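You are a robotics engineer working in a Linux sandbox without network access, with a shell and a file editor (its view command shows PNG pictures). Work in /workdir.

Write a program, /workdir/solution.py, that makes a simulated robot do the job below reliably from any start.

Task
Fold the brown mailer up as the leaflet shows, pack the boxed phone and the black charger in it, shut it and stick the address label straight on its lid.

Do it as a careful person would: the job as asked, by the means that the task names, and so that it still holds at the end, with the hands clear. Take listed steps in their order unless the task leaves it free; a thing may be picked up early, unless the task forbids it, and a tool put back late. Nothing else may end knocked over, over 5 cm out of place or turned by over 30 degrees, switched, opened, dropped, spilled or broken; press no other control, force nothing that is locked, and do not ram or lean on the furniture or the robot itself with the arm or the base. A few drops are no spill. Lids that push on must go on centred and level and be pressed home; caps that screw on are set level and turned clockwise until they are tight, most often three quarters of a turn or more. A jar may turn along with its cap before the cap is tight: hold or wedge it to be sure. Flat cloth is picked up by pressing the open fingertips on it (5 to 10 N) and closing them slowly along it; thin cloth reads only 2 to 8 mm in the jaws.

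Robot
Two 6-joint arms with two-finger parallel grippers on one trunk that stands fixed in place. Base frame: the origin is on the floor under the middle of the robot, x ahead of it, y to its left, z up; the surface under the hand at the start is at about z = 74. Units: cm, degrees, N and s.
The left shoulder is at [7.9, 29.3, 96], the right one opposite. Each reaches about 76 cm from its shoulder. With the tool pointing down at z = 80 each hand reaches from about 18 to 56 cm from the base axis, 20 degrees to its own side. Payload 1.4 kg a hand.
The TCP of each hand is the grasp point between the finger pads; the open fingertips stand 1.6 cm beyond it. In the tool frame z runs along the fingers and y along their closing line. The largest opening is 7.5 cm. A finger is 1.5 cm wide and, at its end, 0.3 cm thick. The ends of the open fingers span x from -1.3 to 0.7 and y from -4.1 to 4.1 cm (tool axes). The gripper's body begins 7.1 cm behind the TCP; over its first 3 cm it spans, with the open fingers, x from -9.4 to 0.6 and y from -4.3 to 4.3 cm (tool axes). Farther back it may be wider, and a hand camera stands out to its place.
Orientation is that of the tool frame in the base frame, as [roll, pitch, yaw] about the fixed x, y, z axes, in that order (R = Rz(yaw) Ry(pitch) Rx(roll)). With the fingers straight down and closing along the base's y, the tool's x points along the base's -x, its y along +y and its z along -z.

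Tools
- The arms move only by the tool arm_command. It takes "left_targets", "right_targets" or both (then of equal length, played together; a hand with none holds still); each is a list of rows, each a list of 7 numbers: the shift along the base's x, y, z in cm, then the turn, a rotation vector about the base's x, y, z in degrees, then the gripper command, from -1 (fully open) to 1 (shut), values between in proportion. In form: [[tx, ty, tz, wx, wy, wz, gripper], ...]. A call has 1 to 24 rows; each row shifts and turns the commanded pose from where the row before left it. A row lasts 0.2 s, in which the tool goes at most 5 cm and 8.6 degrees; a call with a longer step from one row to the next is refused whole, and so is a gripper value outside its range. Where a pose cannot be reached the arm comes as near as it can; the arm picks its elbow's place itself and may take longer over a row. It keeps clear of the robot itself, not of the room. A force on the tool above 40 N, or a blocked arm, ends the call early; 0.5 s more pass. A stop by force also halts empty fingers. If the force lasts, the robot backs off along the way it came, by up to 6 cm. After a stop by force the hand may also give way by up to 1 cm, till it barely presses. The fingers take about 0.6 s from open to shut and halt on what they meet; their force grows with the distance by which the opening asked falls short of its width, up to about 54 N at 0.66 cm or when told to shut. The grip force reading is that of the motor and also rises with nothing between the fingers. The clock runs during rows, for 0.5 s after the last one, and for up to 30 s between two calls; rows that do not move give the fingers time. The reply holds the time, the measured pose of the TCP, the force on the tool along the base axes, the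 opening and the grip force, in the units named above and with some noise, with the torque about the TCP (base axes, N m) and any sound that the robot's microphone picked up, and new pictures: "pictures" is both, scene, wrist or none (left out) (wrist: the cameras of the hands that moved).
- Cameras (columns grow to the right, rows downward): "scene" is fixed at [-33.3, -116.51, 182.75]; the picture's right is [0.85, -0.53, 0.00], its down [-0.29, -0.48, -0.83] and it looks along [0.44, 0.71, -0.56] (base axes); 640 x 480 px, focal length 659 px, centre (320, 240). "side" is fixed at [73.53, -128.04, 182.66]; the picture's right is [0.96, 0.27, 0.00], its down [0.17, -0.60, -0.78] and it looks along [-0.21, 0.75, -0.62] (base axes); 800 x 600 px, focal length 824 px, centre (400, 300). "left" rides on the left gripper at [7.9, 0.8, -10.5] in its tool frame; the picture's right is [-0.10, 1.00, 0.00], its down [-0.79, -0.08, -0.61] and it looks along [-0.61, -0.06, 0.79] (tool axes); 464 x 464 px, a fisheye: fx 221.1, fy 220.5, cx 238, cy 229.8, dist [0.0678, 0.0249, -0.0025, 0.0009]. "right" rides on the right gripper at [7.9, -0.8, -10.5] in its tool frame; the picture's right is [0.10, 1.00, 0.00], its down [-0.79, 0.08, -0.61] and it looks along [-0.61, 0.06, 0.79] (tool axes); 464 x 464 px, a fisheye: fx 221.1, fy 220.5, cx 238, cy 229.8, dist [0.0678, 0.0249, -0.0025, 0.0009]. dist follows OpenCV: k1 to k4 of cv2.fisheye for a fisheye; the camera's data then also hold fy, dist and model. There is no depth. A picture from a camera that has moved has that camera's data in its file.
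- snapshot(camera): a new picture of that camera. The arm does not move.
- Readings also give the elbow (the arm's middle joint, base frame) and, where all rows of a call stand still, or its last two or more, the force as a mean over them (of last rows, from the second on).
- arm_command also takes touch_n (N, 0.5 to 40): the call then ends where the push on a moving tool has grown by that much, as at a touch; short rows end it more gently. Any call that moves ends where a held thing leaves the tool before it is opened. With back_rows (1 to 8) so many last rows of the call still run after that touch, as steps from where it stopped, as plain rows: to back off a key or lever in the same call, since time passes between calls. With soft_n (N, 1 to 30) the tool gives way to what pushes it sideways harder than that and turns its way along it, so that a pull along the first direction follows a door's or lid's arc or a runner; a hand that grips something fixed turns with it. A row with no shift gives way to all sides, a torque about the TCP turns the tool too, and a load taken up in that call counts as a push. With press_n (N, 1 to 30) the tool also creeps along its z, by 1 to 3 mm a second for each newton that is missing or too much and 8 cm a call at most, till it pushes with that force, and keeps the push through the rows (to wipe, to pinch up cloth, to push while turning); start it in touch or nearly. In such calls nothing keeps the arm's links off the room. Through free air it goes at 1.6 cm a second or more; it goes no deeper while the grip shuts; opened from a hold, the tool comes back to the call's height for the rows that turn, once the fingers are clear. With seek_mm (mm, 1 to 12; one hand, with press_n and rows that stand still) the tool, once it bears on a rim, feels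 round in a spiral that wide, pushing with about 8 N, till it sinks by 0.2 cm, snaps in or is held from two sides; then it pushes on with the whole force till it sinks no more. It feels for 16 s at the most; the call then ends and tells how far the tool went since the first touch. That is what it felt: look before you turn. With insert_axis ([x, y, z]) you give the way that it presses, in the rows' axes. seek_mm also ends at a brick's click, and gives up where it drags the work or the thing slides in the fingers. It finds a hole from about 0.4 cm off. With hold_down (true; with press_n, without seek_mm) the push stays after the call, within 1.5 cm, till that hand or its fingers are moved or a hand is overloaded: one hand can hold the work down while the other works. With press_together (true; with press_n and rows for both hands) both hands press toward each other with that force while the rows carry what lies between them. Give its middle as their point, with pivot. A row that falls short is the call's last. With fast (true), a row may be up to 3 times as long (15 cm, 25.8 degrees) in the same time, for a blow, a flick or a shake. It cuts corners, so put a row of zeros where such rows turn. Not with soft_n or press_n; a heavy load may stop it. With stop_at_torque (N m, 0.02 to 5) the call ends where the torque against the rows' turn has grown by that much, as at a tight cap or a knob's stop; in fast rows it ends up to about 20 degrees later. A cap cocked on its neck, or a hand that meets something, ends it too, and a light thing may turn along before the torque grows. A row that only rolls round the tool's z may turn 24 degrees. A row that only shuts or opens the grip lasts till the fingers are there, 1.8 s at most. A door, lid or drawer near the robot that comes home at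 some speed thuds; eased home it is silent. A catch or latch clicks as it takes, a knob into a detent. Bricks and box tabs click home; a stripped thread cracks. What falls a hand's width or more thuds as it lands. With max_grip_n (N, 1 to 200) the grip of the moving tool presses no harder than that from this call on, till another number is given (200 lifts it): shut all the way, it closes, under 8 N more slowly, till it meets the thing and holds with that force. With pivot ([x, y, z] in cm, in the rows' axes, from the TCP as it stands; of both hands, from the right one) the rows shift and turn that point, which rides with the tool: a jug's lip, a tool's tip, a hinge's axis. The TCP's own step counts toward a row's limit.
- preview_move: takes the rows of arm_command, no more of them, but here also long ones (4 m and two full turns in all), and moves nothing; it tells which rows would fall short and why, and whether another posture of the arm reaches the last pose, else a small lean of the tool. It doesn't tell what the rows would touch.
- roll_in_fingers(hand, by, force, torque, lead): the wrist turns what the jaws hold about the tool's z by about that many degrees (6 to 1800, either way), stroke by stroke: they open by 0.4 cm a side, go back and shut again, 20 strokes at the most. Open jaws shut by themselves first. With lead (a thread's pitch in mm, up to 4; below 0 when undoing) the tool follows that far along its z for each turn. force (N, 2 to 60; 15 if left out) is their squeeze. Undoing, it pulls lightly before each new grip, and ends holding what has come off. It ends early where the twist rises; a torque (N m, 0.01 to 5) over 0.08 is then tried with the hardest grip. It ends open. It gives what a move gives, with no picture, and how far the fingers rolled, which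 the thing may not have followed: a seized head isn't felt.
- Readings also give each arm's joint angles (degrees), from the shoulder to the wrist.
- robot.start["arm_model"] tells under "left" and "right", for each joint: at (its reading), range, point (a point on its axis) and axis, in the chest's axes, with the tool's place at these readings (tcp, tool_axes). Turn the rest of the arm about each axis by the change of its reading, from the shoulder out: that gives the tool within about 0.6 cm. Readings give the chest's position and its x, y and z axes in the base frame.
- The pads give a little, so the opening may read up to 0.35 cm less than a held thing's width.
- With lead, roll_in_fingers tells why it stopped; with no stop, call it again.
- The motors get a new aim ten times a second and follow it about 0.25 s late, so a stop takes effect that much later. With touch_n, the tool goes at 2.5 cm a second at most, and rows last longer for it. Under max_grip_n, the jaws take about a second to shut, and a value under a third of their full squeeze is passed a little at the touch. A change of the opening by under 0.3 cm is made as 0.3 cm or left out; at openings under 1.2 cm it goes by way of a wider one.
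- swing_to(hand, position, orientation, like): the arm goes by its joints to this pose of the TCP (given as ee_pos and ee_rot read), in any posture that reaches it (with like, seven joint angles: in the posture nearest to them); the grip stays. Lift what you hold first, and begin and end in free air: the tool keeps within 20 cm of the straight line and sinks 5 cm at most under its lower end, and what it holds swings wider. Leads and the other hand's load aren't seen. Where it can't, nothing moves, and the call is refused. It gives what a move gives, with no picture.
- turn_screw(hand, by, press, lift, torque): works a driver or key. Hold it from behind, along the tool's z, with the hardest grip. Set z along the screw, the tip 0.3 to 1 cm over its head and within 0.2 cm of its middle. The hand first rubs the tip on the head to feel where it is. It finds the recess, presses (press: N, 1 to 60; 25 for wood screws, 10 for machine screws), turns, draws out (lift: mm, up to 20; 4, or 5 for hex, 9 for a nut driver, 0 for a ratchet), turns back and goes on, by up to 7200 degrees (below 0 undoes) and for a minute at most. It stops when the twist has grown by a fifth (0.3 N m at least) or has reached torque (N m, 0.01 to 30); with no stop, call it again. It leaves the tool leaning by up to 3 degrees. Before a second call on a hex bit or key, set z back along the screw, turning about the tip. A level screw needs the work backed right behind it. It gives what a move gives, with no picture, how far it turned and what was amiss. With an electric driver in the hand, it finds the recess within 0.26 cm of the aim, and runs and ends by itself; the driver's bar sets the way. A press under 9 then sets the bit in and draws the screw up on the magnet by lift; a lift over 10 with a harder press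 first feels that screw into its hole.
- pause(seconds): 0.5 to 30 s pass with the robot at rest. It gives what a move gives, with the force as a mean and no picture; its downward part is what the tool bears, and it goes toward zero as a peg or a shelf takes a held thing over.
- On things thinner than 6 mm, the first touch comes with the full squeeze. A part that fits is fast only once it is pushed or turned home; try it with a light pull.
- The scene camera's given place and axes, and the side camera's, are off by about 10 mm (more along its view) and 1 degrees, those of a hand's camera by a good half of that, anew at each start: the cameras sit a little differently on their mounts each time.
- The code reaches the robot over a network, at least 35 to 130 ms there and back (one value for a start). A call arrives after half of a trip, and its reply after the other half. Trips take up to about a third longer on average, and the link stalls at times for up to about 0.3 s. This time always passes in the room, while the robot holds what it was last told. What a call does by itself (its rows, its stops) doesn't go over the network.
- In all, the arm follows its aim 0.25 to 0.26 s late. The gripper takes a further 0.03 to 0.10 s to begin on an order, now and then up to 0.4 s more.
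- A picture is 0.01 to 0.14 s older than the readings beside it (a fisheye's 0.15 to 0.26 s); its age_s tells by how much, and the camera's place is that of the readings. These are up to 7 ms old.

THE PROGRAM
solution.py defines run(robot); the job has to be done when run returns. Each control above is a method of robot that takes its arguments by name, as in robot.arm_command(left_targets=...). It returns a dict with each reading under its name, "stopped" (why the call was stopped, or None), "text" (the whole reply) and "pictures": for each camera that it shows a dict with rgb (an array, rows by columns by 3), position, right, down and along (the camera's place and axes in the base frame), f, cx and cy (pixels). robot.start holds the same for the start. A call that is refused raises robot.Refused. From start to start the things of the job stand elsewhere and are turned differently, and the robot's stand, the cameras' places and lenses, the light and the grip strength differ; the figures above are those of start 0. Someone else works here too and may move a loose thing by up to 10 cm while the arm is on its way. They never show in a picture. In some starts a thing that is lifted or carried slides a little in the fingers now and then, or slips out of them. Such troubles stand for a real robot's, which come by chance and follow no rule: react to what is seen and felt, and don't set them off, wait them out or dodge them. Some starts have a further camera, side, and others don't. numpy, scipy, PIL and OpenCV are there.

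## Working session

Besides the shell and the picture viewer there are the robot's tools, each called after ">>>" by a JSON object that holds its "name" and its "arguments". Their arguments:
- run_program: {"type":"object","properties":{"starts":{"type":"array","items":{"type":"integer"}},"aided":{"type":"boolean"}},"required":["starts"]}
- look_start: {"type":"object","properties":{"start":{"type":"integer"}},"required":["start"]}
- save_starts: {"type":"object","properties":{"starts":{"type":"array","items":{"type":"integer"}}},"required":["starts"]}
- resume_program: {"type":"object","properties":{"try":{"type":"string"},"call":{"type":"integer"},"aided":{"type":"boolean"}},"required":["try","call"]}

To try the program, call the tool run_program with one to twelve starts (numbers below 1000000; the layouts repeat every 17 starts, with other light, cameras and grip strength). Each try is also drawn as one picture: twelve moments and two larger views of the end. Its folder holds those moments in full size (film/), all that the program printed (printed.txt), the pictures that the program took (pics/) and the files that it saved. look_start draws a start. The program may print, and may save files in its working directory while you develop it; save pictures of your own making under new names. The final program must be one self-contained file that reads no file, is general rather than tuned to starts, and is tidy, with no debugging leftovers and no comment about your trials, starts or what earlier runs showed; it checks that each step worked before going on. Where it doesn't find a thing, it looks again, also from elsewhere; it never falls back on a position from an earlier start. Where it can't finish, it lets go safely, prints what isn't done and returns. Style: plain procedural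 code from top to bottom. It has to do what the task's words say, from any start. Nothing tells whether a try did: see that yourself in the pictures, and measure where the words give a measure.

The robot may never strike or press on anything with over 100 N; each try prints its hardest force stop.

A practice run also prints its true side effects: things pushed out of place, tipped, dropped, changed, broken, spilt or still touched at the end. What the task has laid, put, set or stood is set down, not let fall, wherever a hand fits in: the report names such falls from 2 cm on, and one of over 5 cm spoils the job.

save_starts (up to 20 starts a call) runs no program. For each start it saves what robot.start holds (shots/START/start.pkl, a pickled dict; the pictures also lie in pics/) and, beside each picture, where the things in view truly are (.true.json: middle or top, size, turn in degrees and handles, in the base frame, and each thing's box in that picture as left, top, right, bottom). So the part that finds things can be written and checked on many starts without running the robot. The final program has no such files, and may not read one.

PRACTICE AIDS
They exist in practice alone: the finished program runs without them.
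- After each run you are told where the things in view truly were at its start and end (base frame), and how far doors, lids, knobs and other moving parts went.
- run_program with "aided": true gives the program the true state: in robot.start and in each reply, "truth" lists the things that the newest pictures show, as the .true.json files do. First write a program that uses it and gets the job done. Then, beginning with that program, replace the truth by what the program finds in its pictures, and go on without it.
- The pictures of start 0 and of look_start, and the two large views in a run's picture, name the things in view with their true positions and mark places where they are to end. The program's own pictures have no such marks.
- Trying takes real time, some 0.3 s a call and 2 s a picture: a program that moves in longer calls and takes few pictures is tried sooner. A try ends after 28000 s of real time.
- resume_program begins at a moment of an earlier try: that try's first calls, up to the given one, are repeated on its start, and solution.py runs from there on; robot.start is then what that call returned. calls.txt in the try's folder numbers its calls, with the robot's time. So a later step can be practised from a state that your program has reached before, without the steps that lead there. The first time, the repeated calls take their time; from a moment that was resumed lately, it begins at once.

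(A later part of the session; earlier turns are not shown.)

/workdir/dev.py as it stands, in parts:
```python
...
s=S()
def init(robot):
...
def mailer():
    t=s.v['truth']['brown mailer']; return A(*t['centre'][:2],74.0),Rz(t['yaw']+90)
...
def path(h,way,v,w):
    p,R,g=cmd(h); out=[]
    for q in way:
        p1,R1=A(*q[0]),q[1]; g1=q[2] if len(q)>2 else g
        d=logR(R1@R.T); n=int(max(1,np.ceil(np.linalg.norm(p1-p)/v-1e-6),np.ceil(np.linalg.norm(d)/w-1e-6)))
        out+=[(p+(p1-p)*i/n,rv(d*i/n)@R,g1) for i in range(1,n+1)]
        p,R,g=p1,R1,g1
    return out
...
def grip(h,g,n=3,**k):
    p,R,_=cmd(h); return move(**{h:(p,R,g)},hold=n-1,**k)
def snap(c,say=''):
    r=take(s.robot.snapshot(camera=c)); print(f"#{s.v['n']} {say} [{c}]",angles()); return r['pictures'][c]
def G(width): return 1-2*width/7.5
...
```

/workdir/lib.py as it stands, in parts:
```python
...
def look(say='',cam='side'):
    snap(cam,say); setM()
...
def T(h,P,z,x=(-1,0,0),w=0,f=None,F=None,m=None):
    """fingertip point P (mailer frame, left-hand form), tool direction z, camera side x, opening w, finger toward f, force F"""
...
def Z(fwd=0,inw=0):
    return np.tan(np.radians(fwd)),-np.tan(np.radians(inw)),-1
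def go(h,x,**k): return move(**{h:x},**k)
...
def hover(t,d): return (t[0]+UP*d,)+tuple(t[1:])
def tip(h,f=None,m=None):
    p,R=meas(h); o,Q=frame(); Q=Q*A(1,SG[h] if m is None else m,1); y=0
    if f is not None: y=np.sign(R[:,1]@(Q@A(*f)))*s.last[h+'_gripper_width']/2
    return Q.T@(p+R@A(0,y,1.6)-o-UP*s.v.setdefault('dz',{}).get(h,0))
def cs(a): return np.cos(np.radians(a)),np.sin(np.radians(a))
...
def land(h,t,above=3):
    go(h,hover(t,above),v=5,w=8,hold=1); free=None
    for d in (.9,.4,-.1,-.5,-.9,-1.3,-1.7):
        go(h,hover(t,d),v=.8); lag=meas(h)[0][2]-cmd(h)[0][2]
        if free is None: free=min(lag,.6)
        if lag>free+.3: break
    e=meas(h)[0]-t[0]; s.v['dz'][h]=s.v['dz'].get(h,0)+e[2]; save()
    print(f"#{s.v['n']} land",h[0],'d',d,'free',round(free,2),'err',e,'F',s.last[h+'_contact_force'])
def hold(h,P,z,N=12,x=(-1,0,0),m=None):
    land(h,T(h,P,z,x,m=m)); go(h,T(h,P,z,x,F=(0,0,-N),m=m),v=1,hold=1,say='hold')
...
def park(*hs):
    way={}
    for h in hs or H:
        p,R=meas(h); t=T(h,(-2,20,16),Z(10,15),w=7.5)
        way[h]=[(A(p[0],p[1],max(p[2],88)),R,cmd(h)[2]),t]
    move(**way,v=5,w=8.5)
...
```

>>> {"name": "resume_program", "arguments": {"try": "014_start0", "call": 36, "aided": true}}

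```text
start 0: the program ran to its end; ended at 81 s after 21 calls; force stops 0; side effects: none; picture: runs/020_start0/film.png
truly, at the start (base frame, cm): brown mailer middle [36.8, 4.6, 74.1], turned -67.0 degrees; boxed phone middle [41.8, -31.6, 74.8], turned -22.0 degrees; brown mailer inside top [37.1, 4.8, 74.3], turned -67.0 degrees; black charger middle [25.6, -16.5, 75.0], turned -101.0 degrees; address label middle [35.1, 44.9, 81.5], turned -98.0 degrees; brown mailer left outer wall middle [31.7, 16.7, 74.1], turned to -0.0 degrees (shut 90.0, open 0.0); brown mailer right front ear middle [33.5, -9.6, 74.1], turned to -0.0 degrees (shut 90.0, open 0.0); brown mailer left back ear middle [40.0, 18.9, 74.1], turned to 0.0 degrees (shut 90.0, open 0.0); brown mailer left wall top middle [30.3, 20.0, 74.1], turned to 0.0 degrees (shut 90.0, open 0.0); brown mailer left inner wall middle [29.0, 23.3, 74.1], turned to 0.0 degrees (shut 90.0, open 0.0); brown mailer left front ear middle [24.3, 12.3, 74.1], turned to -0.0 degrees (shut 90.0, open 0.0); brown mailer back wall middle [44.8, 8.0, 74.1], turned to -0.0 degrees (shut 90.0, open 0.0); brown mailer right outer wall middle [41.8, -7.4, 74.1], turned to -0.0 degrees (shut 90.0, open 0.0); brown mailer right wall top middle [43.2, -10.8, 74.1], turned to 0.0 degrees (shut 90.0, open 0.0); brown mailer left lid wing middle [48.3, 21.5, 74.1], turned to 0.0 degrees (shut 90.0, open 0.0); brown mailer right inner wall middle [44.6, -14.0, 74.1], turned to 0.0 degrees (shut 90.0, open 0.0)
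truly, at the end (base frame, cm): brown mailer middle [37.2, 4.0, 74.2], turned -82.0 degrees; boxed phone middle [41.8, -31.6, 74.8], turned -22.0 degrees; brown mailer inside top [37.6, 4.1, 74.3], turned -82.0 degrees; black charger middle [25.6, -16.5, 75.0], turned -101.0 degrees; address label middle [35.1, 44.9, 81.5], turned -98.0 degrees; brown mailer left inner wall middle [34.4, 24.0, 74.2], turned to -0.0 degrees (shut 90.0, open 0.0); brown mailer left wall top middle [34.9, 20.5, 74.2], turned to 0.3 degrees (shut 90.0, open 0.0); brown mailer right inner wall middle [40.1, -16.0, 74.2], turned to -0.0 degrees (shut 90.0, open 0.0); brown mailer right wall top middle [39.6, -12.5, 74.2], turned to 0.3 degrees (shut 90.0, open 0.0); brown mailer left outer wall middle [35.4, 17.0, 74.2], turned to 0.1 degrees (shut 90.0, open 0.0); brown mailer right outer wall middle [39.1, -9.0, 74.2], turned to 0.0 degrees (shut 90.0, open 0.0); brown mailer left front ear middle [27.1, 14.6, 74.2], turned to 0.1 degrees (shut 90.0, open 0.0); brown mailer right front ear middle [30.5, -8.9, 74.2], turned to 0.0 degrees (shut 90.0, open 0.0); brown mailer left back ear middle [44.3, 14.6, 76.5], turned to 91.2 degrees (shut 90.0, open 0.0); brown mailer right back ear middle [47.0, -4.1, 76.5], turned to 91.8 degrees (shut 90.0, open 0.0); label feeder middle [38.7, 44.4, 77.7], turned -98.0 degrees
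truly, parts that move: brown mailer left outer wall turns from 90 (shut) to 0 (open) degrees: -0 at the start, -0 to 0.2 on the way, 0.1 at the end; brown mailer right front ear turns from 90 (shut) to 0 (open) degrees: -0 at the start, -0 to -0 on the way, 0 at the end; brown mailer left back ear turns from 90 (shut) to 0 (open) degrees: 0 at the start, 0 to 91.3 on the way, 91.2 at the end; brown mailer left wall top turns from 90 (shut) to 0 (open) degrees: 0 at the start, 0 to 0.4 on the way, 0.3 at the end; brown mailer left inner wall turns from 90 (shut) to 0 (open) degrees: 0 at the start, 0 to 0 on the way, -0 at the end; brown mailer left front ear turns from 90 (shut) to 0 (open) degrees: -0 at the start, -0 to 0.1 on the way, 0.1 at the end; brown mailer back wall turns from 90 (shut) to 0 (open) degrees: -0 at the start, -0 to -0 on the way, 0 at the end; brown mailer right outer wall turns from 90 (shut) to 0 (open) degrees: -0 at the start, -0 to 0.1 on the way, 0 at the end
resumed 50.9 50.8
#43 land l d -0.9 free 0.25 err [ 0.35 -0.07 -0.04] F [-1.3, 0.9, 3.5]
#44 hold l lag [ 3.01 -2.61  4.01] [-8. -5. -0.] F [-1.  3. 16.] w 0.0 
#49 land r d -0.5 free 0.51 err [0.06 0.15 0.44] F [-2.0, -1.3, 6.4]
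#50 push r lag [-4.02 -1.18 -1.39] [-2.  9.  2.] F [-7. -3.  6.] w 7.02 
[-11.13   3.5    0.01]
#51 lift r lag [-0.04 -0.05  0.36] [ 0. -1. -0.] F [-2. -1.  0.] w 5.02 
[-7.13  3.05  4.95]
#52 lifted [side] M=(37.3, 3.9, 74.1, -82.0, 0) bw=0 fw=1 l=0 lbe=91 lfe=0 low=0 lwt=0 rbe=92 rfe=0 row=0 rwt=0
#53 over r lag [0.5  0.66 1.19] [ 1. -2.  0.] F [-1. -0.  3.] w 3.51 
[-1.68  4.5   0.28]
#54 flat [side] M=(37.3, 3.9, 74.1, -82.0, 0) bw=0 fw=1 l=0 lbe=91 lfe=0 low=0 lwt=0 rbe=92 rfe=0 row=0 rwt=0
#57 done [side] M=(37.2, 4.0, 74.2, -82.0, 0) lbe=91 lfe=0 liw=0 low=0 lwt=0 rbe=92 rfe=0 riw=0 row=0 rwt=0
```

```bash
cd /workdir; echo 020 > resume_from; cat > solution.py <<'E'
import sys; sys.path.insert(0,'/workdir')
from lib import *
def trial(h,F,tilt,lean,n,fast=False,amax=40,roll=.3,w=6):
    E=lambda r,z,a,F=None:T(h,(-5.42-r,2.5,z),Z(a,lean),x=O,w=w,f=FR,F=F)
    land(h,E(7.7,0,tilt),3)
    go(h,[E(7.7,0,tilt,(0,0,-4)),E(6,0,tilt,(3,0,-4)),E(6.5,0,tilt,(F+2,0,-4))],v=1,hold=1); a0=tip(h,FR); f0=s.last[h+'_contact_force']
    way=[]
    for a in np.linspace(0,amax,n+1)[1:]:
        c,m=cs(a); way.append(E(6.5*c,6.5*m+.5,tilt-a*roll,(F*c,0,-F*m*.7)))
    go(h,way,v=15 if fast else 5,w=25 if fast else 8.5,fast=fast); a1=tip(h,FR)
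    go(h,E(8,7,tilt),v=4)
    snap('side',f'F{F} tilt{tilt} lean{lean} n{n}'); print('   ',a0,f0,a1)
    M=mailer(); s.v['M']=M
    return s.v['truth']['front wall']['now']>12
def run(robot):
    init(robot)
    go('left',T('left',(2.8,1,.3),Z(8,30),F=(0,0,-18)),v=1,hold=1,say='hold')
    for a in ((7,12,12,4),(7,6,5,4),(12,12,12,4),(7,12,12,1,True),(12,12,12,1,True)):
        if trial('right',*a): break
E
```

```text
(no output)
```

>>> {"name": "resume_program", "arguments": {"try": "020_start0", "call": 44, "aided": true}}

```text
start 0: the program ran to its end; ended at 118 s after 52 calls; force stops 1, the hardest at 40 N; side effects: parcel is still touched; picture: runs/021_start0/film.png
truly, at the start (base frame, cm): brown mailer middle [36.8, 4.6, 74.1], turned -67.0 degrees; boxed phone middle [41.8, -31.6, 74.8], turned -22.0 degrees; brown mailer inside top [37.1, 4.8, 74.3], turned -67.0 degrees; black charger middle [25.6, -16.5, 75.0], turned -101.0 degrees; address label middle [35.1, 44.9, 81.5], turned -98.0 degrees; brown mailer left outer wall middle [31.7, 16.7, 74.1], turned to -0.0 degrees (shut 90.0, open 0.0); brown mailer right front ear middle [33.5, -9.6, 74.1], turned to -0.0 degrees (shut 90.0, open 0.0); brown mailer left back ear middle [40.0, 18.9, 74.1], turned to 0.0 degrees (shut 90.0, open 0.0); brown mailer left wall top middle [30.3, 20.0, 74.1], turned to 0.0 degrees (shut 90.0, open 0.0); brown mailer left inner wall middle [29.0, 23.3, 74.1], turned to 0.0 degrees (shut 90.0, open 0.0); brown mailer left front ear middle [24.3, 12.3, 74.1], turned to -0.0 degrees (shut 90.0, open 0.0); brown mailer back wall middle [44.8, 8.0, 74.1], turned to -0.0 degrees (shut 90.0, open 0.0); brown mailer right outer wall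 middle [41.8, -7.4, 74.1], turned to -0.0 degrees (shut 90.0, open 0.0); brown mailer right wall top middle [43.2, -10.8, 74.1], turned to 0.0 degrees (shut 90.0, open 0.0); brown mailer left lid wing middle [48.3, 21.5, 74.1], turned to 0.0 degrees (shut 90.0, open 0.0); brown mailer right inner wall middle [44.6, -14.0, 74.1], turned to 0.0 degrees (shut 90.0, open 0.0)
truly, at the end (base frame, cm): brown mailer middle [42.1, 4.7, 74.1], turned -76.0 degrees; boxed phone middle [41.8, -31.6, 74.8], turned -22.0 degrees; brown mailer inside top [42.5, 4.8, 74.3], turned -76.0 degrees; black charger middle [25.6, -16.5, 75.0], turned -101.0 degrees; address label middle [35.1, 44.9, 81.5], turned -98.0 degrees; brown mailer front wall middle [33.7, 2.6, 74.2], turned to 0.0 degrees (shut 90.0, open 0.0); brown mailer back wall middle [50.5, 6.9, 74.1], turned to -0.0 degrees (shut 90.0, open 0.0); brown mailer left outer wall middle [38.9, 17.4, 74.2], turned to 0.0 degrees (shut 90.0, open 0.0); brown mailer left back ear middle [48.0, 16.0, 76.5], turned to 91.0 degrees (shut 90.0, open 0.0); brown mailer left front ear middle [30.9, 14.2, 74.2], turned to 0.1 degrees (shut 90.0, open 0.0); brown mailer right front ear middle [36.7, -8.9, 74.2], turned to 0.0 degrees (shut 90.0, open 0.0); brown mailer right back ear middle [52.6, -2.3, 76.5], turned to 91.6 degrees (shut 90.0, open 0.0); brown mailer right outer wall middle [45.3, -8.0, 74.2], turned to 0.0 degrees (shut 90.0, open 0.0); brown mailer left wall top middle [38.0, 20.9, 74.2], turned to 0.1 degrees (shut 90.0, open 0.0); brown mailer lid middle [58.7, 8.9, 74.2], turned to 0.0 degrees (shut 90.0, open 0.0); brown mailer right wall top middle [46.1, -11.4, 74.2], turned to 0.1 degrees (shut 90.0, open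 0.0)
truly, parts that move: brown mailer left outer wall turns from 90 (shut) to 0 (open) degrees: -0 at the start, -0 to 0.5 on the way, 0 at the end; brown mailer right front ear turns from 90 (shut) to 0 (open) degrees: -0 at the start, -0 to -0 on the way, 0 at the end; brown mailer left back ear turns from 90 (shut) to 0 (open) degrees: 0 at the start, 0 to 91.3 on the way, 91 at the end; brown mailer left wall top turns from 90 (shut) to 0 (open) degrees: 0 at the start, 0 to 0.4 on the way, 0.1 at the end; brown mailer left inner wall turns from 90 (shut) to 0 (open) degrees: 0 at the start, 0 to 0 on the way, -0 at the end; brown mailer left front ear turns from 90 (shut) to 0 (open) degrees: -0 at the start, -0 to 0.1 on the way, 0.1 at the end; brown mailer back wall turns from 90 (shut) to 0 (open) degrees: -0 at the start, -0 to 0.1 on the way, -0 at the end; brown mailer right outer wall turns from 90 (shut) to 0 (open) degrees: -0 at the start, -0 to 0.2 on the way, 0 at the end
resumed 60.7 60.7
#45 hold l lag [ 4.34 -3.96  6.03] [-12.  -7.  -0.] F [-3.  5. 25.] w 0.0 
#50 land r d -0.5 free 0.57 err [0.19 0.12 0.45] F [-0.8, -0.9, 5.2]
#54 F7 tilt12 lean12 n4 [side] M=(36.9, 3.9, 74.1, -83.0, 0) bw=0 fw=0 l=0 lbe=91 lfe=0 llw=0 low=0 lwt=0 rbe=92 rfe=0 row=0
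    [-11.27   2.87   0.05] [-5.9, -0.5, 3.1] [-7.09  2.22  4.88]
#61 land r d -1.3 free 0.6 err [ 0.09  0.23 -0.06] F [-1.0, -1.1, 6.3]
ODD right hand out of reach, row 4 (row 4: the arm would meet the other arm; short by 0.5 cm and 3.0 degrees)
#65 F7 tilt6 lean5 n4 [side] M=(36.9, 3.9, 74.1, -83.0, 0) bw=0 fw=0 l=0 lbe=91 lfe=0 llw=0 low=0 lwt=0 rbe=92 rfe=0 row=0
    [-11.34   2.63   0.01] [-6.9, -1.1, 3.4] [-7.21  1.85  4.02]
#70 land r d -0.5 free 0.12 err [-0.27  0.33  0.25] F [-1.4, -1.6, 8.5]
STOP stopped in row 3 (left hand): the force on the tool passed its limit at 40 N (the readings are from after the stop); the commanded pose is now the measured one
#74 F12 tilt12 lean12 n4 [side] M=(37.9, 3.7, 74.1, -80.0, 0) bw=0 fw=0 l=0 lbe=91 lfe=0 llw=0 low=0 lwt=0 rbe=92 rfe=0 row=0
    [-11.08   2.53  -0.14] [-14.5, -3.9, 11.5] [-10.23   3.5    0.85]
#81 land r d -1.3 free 0.51 err [ 0.2   0.37 -0.15] F [-2.1, -2.0, 8.1]
#85 F7 tilt12 lean12 n1 [side] M=(39.5, 3.9, 74.1, -78.0, 0) bw=0 fw=1 l=0 lbe=91 lfe=0 llw=0 low=0 lwt=0 rbe=92 rfe=0 row=0
    [-9.89  2.72  0.09] [-4.4, -1.9, 2.1] [-6.83  1.88  4.86]
#92 land r d -1.3 free 0.6 err [ 0.19  0.25 -0.03] F [-1.6, -1.6, 7.8]
#96 F12 tilt12 lean12 n1 [side] M=(42.1, 4.7, 74.1, -76.0, 0) bw=0 fw=0 l=0 lbe=91 lfe=0 low=0 lwt=0 rbe=92 rfe=0 row=0 rwt=0
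    [-8.42  2.7   0.13] [-7.2, -2.0, 2.3] [-4.66  2.04  4.52]
```

```bash
cd /workdir; cat > solution.py <<'E'
import sys; sys.path.insert(0,'/workdir')
from lib import *
def run(robot):
    init(robot); h='right'; F=7; tilt=12
    E=lambda r,z,a,F=None:T(h,(-5.42-r,2.5,z),Z(a,12),x=O,w=6,f=FR,F=F)
    land(h,E(7.7,0,tilt),3)
    go(h,[E(7.7,0,tilt,(0,0,-4)),E(6,0,tilt,(3,0,-4)),E(6.5,0,tilt,(F+2,0,-4))],v=1,hold=1,pictures='wrist')
    for z in (-.3,0,.3,.6,.9,1.2,1.6,2,2.5):
        go(h,E(6.5,z,tilt,(F,0,0)),pictures='wrist'); t=s.v['truth']
        print(z,tip(h,FR),s.last[h+'_contact_force'],t['front wall']['now'],t['front wall']['centre'],t['brown mailer']['centre'],t['brown mailer']['tilt'])
    park()
E
```

```text
(no output)
```

>>> {"name": "resume_program", "arguments": {"try": "020_start0", "call": 44, "aided": true}}

```text
start 0: the program ran to its end; ended at 80 s after 16 calls; force stops 0; side effects: none; picture: runs/022_start0/film.png
truly, at the start (base frame, cm): brown mailer middle [36.8, 4.6, 74.1], turned -67.0 degrees; boxed phone middle [41.8, -31.6, 74.8], turned -22.0 degrees; brown mailer inside top [37.1, 4.8, 74.3], turned -67.0 degrees; black charger middle [25.6, -16.5, 75.0], turned -101.0 degrees; address label middle [35.1, 44.9, 81.5], turned -98.0 degrees; brown mailer left outer wall middle [31.7, 16.7, 74.1], turned to -0.0 degrees (shut 90.0, open 0.0); brown mailer right front ear middle [33.5, -9.6, 74.1], turned to -0.0 degrees (shut 90.0, open 0.0); brown mailer left back ear middle [40.0, 18.9, 74.1], turned to 0.0 degrees (shut 90.0, open 0.0); brown mailer left wall top middle [30.3, 20.0, 74.1], turned to 0.0 degrees (shut 90.0, open 0.0); brown mailer left inner wall middle [29.0, 23.3, 74.1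], turned to 0.0 degrees (shut 90.0, open 0.0); brown mailer left front ear middle [24.3, 12.3, 74.1], turned to -0.0 degrees (shut 90.0, open 0.0); brown mailer back wall middle [44.8, 8.0, 74.1], turned to -0.0 degrees (shut 90.0, open 0.0); brown mailer right outer wall middle [41.8, -7.4, 74.1], turned to -0.0 degrees (shut 90.0, open 0.0); brown mailer right wall top middle [43.2, -10.8, 74.1], turned to 0.0 degrees (shut 90.0, open 0.0); brown mailer left lid wing middle [48.3, 21.5, 74.1], turned to 0.0 degrees (shut 90.0, open 0.0); brown mailer right inner wall middle [44.6, -14.0, 74.1], turned to 0.0 degrees (shut 90.0, open 0.0)
truly, at the end (base frame, cm): brown mailer middle [37.0, 4.0, 74.2], turned -83.0 degrees; boxed phone middle [41.8, -31.6, 74.8], turned -22.0 degrees; brown mailer inside top [37.4, 4.1, 74.3], turned -83.0 degrees; black charger middle [25.6, -16.5, 75.0], turned -101.0 degrees; address label middle [35.1, 44.9, 81.5], turned -98.0 degrees; brown mailer left inner wall middle [34.4, 24.1, 74.2], turned to -0.0 degrees (shut 90.0, open 0.0); brown mailer left wall top middle [34.8, 20.6, 74.2], turned to 0.3 degrees (shut 90.0, open 0.0); brown mailer right inner wall middle [39.5, -16.0, 74.2], turned to -0.0 degrees (shut 90.0, open 0.0); brown mailer right wall top middle [39.1, -12.5, 74.2], turned to 0.3 degrees (shut 90.0, open 0.0); brown mailer left outer wall middle [35.3, 17.0, 74.2], turned to 0.1 degrees (shut 90.0, open 0.0); brown mailer right outer wall middle [38.6, -9.0, 74.2], turned to -0.0 degrees (shut 90.0, open 0.0); brown mailer left front ear middle [27.0, 14.7, 74.2], turned to 0.1 degrees (shut 90.0, open 0.0); brown mailer right front ear middle [30.0, -8.8, 74.2], turned to 0.0 degrees (shut 90.0,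 open 0.0); brown mailer left back ear middle [44.2, 14.5, 76.5], turned to 91.2 degrees (shut 90.0, open 0.0); brown mailer right back ear middle [46.6, -4.2, 76.5], turned to 91.8 degrees (shut 90.0, open 0.0); label feeder middle [38.7, 44.4, 77.7], turned -98.0 degrees
truly, parts that move: brown mailer left outer wall turns from 90 (shut) to 0 (open) degrees: -0 at the start, -0 to 0.2 on the way, 0.1 at the end; brown mailer right front ear turns from 90 (shut) to 0 (open) degrees: -0 at the start, -0 to -0 on the way, 0 at the end; brown mailer left back ear turns from 90 (shut) to 0 (open) degrees: 0 at the start, 0 to 91.3 on the way, 91.2 at the end; brown mailer left wall top turns from 90 (shut) to 0 (open) degrees: 0 at the start, 0 to 0.4 on the way, 0.3 at the end; brown mailer left inner wall turns from 90 (shut) to 0 (open) degrees: 0 at the start, 0 to 0 on the way, -0 at the end; brown mailer left front ear turns from 90 (shut) to 0 (open) degrees: -0 at the start, -0 to 0.1 on the way, 0.1 at the end; brown mailer back wall turns from 90 (shut) to 0 (open) degrees: -0 at the start, -0 to -0 on the way, 0 at the end; brown mailer right outer wall turns from 90 (shut) to 0 (open) degrees: -0 at the start, -0 to 0.1 on the way, -0 at the end
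resumed 60.7 60.7
#49 land r d -0.5 free 0.5 err [0.1  0.15 0.46] F [-1.3, -1.7, 6.1]
-0.3 [-11.1    2.99   0.04] [-4.9, -2.6, 1.7] -0.0 [28.5, 2.8, 74.1] [37.1, 3.9, 74.1] 0
0 [-11.1    2.99   0.05] [-4.9, -1.7, 1.3] 0.0 [28.5, 2.8, 74.2] [37.1, 3.9, 74.1] 0
0.3 [-11.07   3.     0.08] [-4.1, -2.3, -1.3] 0.0 [28.5, 2.8, 74.2] [37.1, 3.9, 74.1] 0
0.6 [-11.08   3.01   0.09] [-3.8, -1.2, -2.0] 0.1 [28.5, 2.8, 74.2] [37.1, 3.9, 74.1] 0
0.9 [-11.08   2.99   0.39] [-3.5, -1.3, -2.3] 2.6 [28.5, 2.8, 74.3] [37.1, 3.9, 74.1] 0
1.2 [-11.06   3.     0.6 ] [-3.0, -1.2, -3.0] 4.2 [28.5, 2.8, 74.4] [37.1, 3.9, 74.1] 0
1.6 [-8.88  2.18  2.16] [0.0, -0.6, -0.8] 0.6 [28.5, 2.8, 74.2] [37.1, 3.9, 74.1] 0
2 [-8.28  1.76  2.56] [-1.0, 0.4, -1.0] 0.6 [28.5, 2.8, 74.2] [37.1, 3.9, 74.1] 0
2.5 [-8.1   1.62  3.15] [-0.7, -0.5, -1.5] 0.6 [28.5, 2.8, 74.2] [37.1, 3.9, 74.1] 0
```

```bash
cd /workdir; echo 014 > resume_from; cat > solution.py <<'E'
import sys; sys.path.insert(0,'/workdir')
from lib import *
def back(h):
    hold(OT[h],(-1,3,.3),Z(25,20),N=10)
    def E(a,lean,F=None,w=0,dl=0):
        c,n=cs(a); hh,l=3.4,2.7+dl
        return T(h,(5.42+hh*c-l*n,9.53,.15+hh*n+l*c),Z(lean,0),w=w,F=F)
    go(h,hover(E(0,12,w=4),6),v=5,w=8); go(h,E(0,12,w=4),hold=1)
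    grip(h,1,n=5,max_grip_n=15,say='grip'); look()
    for a in (10,20,35,50,65,80,92,100):
        go(h,E(a,12+a*.36),hold=2,say=f'{a}',pictures='wrist'); t=s.v['truth']
        print('     ',tip(h),s.last[h+'_mean force'],s.last[h+'_torque'],t['back wall']['now'],t['right back ear']['now'],t['brown mailer']['centre'],t['brown mailer']['tilt'])
    snap('side')
    grip(h,G(4),n=4); snap('side','released')
def run(robot):
    init(robot); park()
    back('right')
E
```

```text
(no output)
```

>>> {"name": "resume_program", "arguments": {"try": "014_start0", "call": 36, "aided": true}}

```text
start 0: the program ran to its end; ended at 78 s after 23 calls; force stops 0; side effects: parcel is still touched; picture: runs/023_start0/film.png
truly, at the start (base frame, cm): brown mailer middle [36.8, 4.6, 74.1], turned -67.0 degrees; boxed phone middle [41.8, -31.6, 74.8], turned -22.0 degrees; brown mailer inside top [37.1, 4.8, 74.3], turned -67.0 degrees; black charger middle [25.6, -16.5, 75.0], turned -101.0 degrees; address label middle [35.1, 44.9, 81.5], turned -98.0 degrees; brown mailer left outer wall middle [31.7, 16.7, 74.1], turned to -0.0 degrees (shut 90.0, open 0.0); brown mailer right front ear middle [33.5, -9.6, 74.1], turned to -0.0 degrees (shut 90.0, open 0.0); brown mailer left back ear middle [40.0, 18.9, 74.1], turned to 0.0 degrees (shut 90.0, open 0.0); brown mailer left wall top middle [30.3, 20.0, 74.1], turned to 0.0 degrees (shut 90.0, open 0.0); brown mailer left inner wall middle [29.0, 23.3, 74.1], turned to 0.0 degrees (shut 90.0, open 0.0); brown mailer left front ear middle [24.3, 12.3, 74.1], turned to -0.0 degrees (shut 90.0, open 0.0); brown mailer back wall middle [44.8, 8.0, 74.1], turned to -0.0 degrees (shut 90.0,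 open 0.0); brown mailer right outer wall middle [41.8, -7.4, 74.1], turned to -0.0 degrees (shut 90.0, open 0.0); brown mailer right wall top middle [43.2, -10.8, 74.1], turned to 0.0 degrees (shut 90.0, open 0.0); brown mailer left lid wing middle [48.3, 21.5, 74.1], turned to 0.0 degrees (shut 90.0, open 0.0); brown mailer right inner wall middle [44.6, -14.0, 74.1], turned to 0.0 degrees (shut 90.0, open 0.0)
truly, at the end (base frame, cm): brown mailer middle [36.3, 3.4, 74.1], turned -88.0 degrees; boxed phone middle [41.8, -31.6, 74.8], turned -22.0 degrees; brown mailer inside top [36.7, 3.4, 74.3], turned -88.0 degrees; black charger middle [25.6, -16.5, 75.0], turned -101.0 degrees; address label middle [35.1, 44.9, 81.5], turned -98.0 degrees; brown mailer right back ear middle [44.8, -5.9, 77.0], turned to 87.2 degrees (shut 90.0, open 0.0); brown mailer right outer wall middle [36.8, -9.7, 74.2], turned to 0.0 degrees (shut 90.0, open 0.0); brown mailer front wall middle [27.7, 3.1, 74.2], turned to 0.1 degrees (shut 90.0, open 0.0); brown mailer right wall top middle [37.0, -13.3, 74.2], turned to 0.4 degrees (shut 90.0, open 0.0); brown mailer left outer wall middle [35.9, 16.5, 74.2], turned to 0.0 degrees (shut 90.0, open 0.0); brown mailer back wall middle [45.0, 3.7, 74.7], turned to 9.7 degrees (shut 90.0, open 0.0); brown mailer left front ear middle [27.4, 15.0, 74.2], turned to 0.1 degrees (shut 90.0, open 0.0); brown mailer left back ear middle [44.1, 13.1, 77.0], turned to 91.2 degrees (shut 90.0, open 0.0); brown mailer right inner wall middle [37.1, -16.8, 74.2], turned to -0.0 degrees (shut 90.0, open 0.0); brown mailer right front ear middle [28.3, -8.8, 74.2], turned to 0.0 degrees (shut 90.0, open 0.0); brown mailer left wall top middle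 [35.7, 20.1, 74.2], turned to 0.3 degrees (shut 90.0, open 0.0)
truly, parts that move: brown mailer left outer wall turns from 90 (shut) to 0 (open) degrees: -0 at the start, -0 to -0 on the way, 0 at the end; brown mailer right front ear turns from 90 (shut) to 0 (open) degrees: -0 at the start, -0 to -0 on the way, 0 at the end; brown mailer left back ear turns from 90 (shut) to 0 (open) degrees: 0 at the start, 0 to 91.3 on the way, 91.2 at the end; brown mailer left wall top turns from 90 (shut) to 0 (open) degrees: 0 at the start, 0 to 0.4 on the way, 0.3 at the end; brown mailer left inner wall turns from 90 (shut) to 0 (open) degrees: 0 at the start, 0 to 0 on the way, -0 at the end; brown mailer left front ear turns from 90 (shut) to 0 (open) degrees: -0 at the start, -0 to 0.1 on the way, 0.1 at the end; brown mailer back wall turns from 90 (shut) to 0 (open) degrees: -0 at the start, -0 to 39.5 on the way, 9.7 at the end; brown mailer right outer wall turns from 90 (shut) to 0 (open) degrees: -0 at the start, -0 to -0 on the way, 0 at the end
resumed 50.9 50.8
#43 land l d -0.9 free 0.3 err [ 0.57 -0.33  0.  ] F [-0.4, 1.2, 3.6]
#44 hold l lag [ 3.66 -2.83  3.09] [-7. -7.  0.] F [-1.  2. 13.] w 0.0 
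#47 grip r lag [-0.06 -0.08  0.54] [ 0. -0. -0.] F [-2. -1.  0.] w 0.26 
#48  [side] M=(37.0, 3.9, 74.1, -83.0, 0) bw=0 fw=0 l=0 lbe=91 lfe=0 low=0 lwt=0 rbe=88 rlw=0 row=0 rwt=0
#49 10 r lag [0.12 0.16 0.18] [1. 1. 0.] F [3. 2. 1.] w 0.26 
      [8.43 9.36 3.58] [3.5, 2.78, 0.74] [0.01, 0.21, -0.01] 2.9 86.9 [37.0, 3.9, 74.1] 0
#50 20 r lag [ 0.48  0.25 -0.06] [1. 0. 0.] F [ 4.  2. -1.] w 0.26 
      [8.19 9.32 3.79] [4.33, 3.08, -0.21] [0.02, 0.15, 0.03] 6.9 87.0 [37.0, 3.9, 74.1] 0
#51 35 r lag [ 0.77  0.18 -0.2 ] [ 1. -1. -1.] F [ 5.  2. -3.] w 0.26 
      [7.47 9.44 4.13] [5.17, 2.82, -2.32] [0.04, 0.14, 0.01] 13.3 87.6 [36.9, 3.8, 74.1] 0
#52 50 r lag [ 1.03 -0.06 -0.17] [ 1. -1. -2.] F [ 5.  2. -2.] w 0.26 
      [6.58 9.72 4.34] [5.29, 2.0, -2.29] [0.06, 0.11, -0.13] 18.7 87.7 [36.7, 3.6, 74.1] 0
#53 65 r lag [ 1.31 -0.18  0.11] [ 1. -1. -2.] F [ 6.  2. -2.] w 0.26 
      [5.72 9.89 4.51] [5.68, 1.44, -2.54] [0.06, 0.09, -0.17] 24.5 87.7 [36.5, 3.5, 74.1] 0
#54 80 r lag [ 1.61 -0.18  0.67] [ 1. -2. -3.] F [ 5.  1. -1.] w 0.26 
      [4.97 9.94 4.68] [5.52, 1.29, -1.79] [0.03, 0.1, -0.15] 30.8 87.5 [36.3, 3.4, 74.1] 0
#55 92 r lag [ 1.85 -0.06  1.23] [ 1. -3. -3.] F [ 5.  1. -1.] w 0.26 
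      [4.5  9.86 4.75] [5.14, 0.23, -0.19] [0.08, 0.09, -0.12] 36.2 87.6 [36.3, 3.4, 74.1] 0
#56 100 r lag [ 1.98 -0.05  1.61] [ 2. -4. -3.] F [3. 0. 2.] w 0.26 
      [4.21 9.86 4.73] [3.32, -0.67, 2.97] [0.04, 0.11, -0.15] 39.5 87.2 [36.3, 3.4, 74.1] 0
#57  [side] M=(36.3, 3.4, 74.1, -88.0, 0) bw=40 fw=0 lbe=91 lfe=0 low=0 lwt=0 rbe=87 riw=0 rlw=0 row=0 rwt=0
#59 released [side] M=(36.3, 3.4, 74.1, -88.0, 0) bw=10 fw=0 lbe=91 lfe=0 low=0 lwt=0 rbe=87 rfe=0 riw=0 row=0 rwt=0
```

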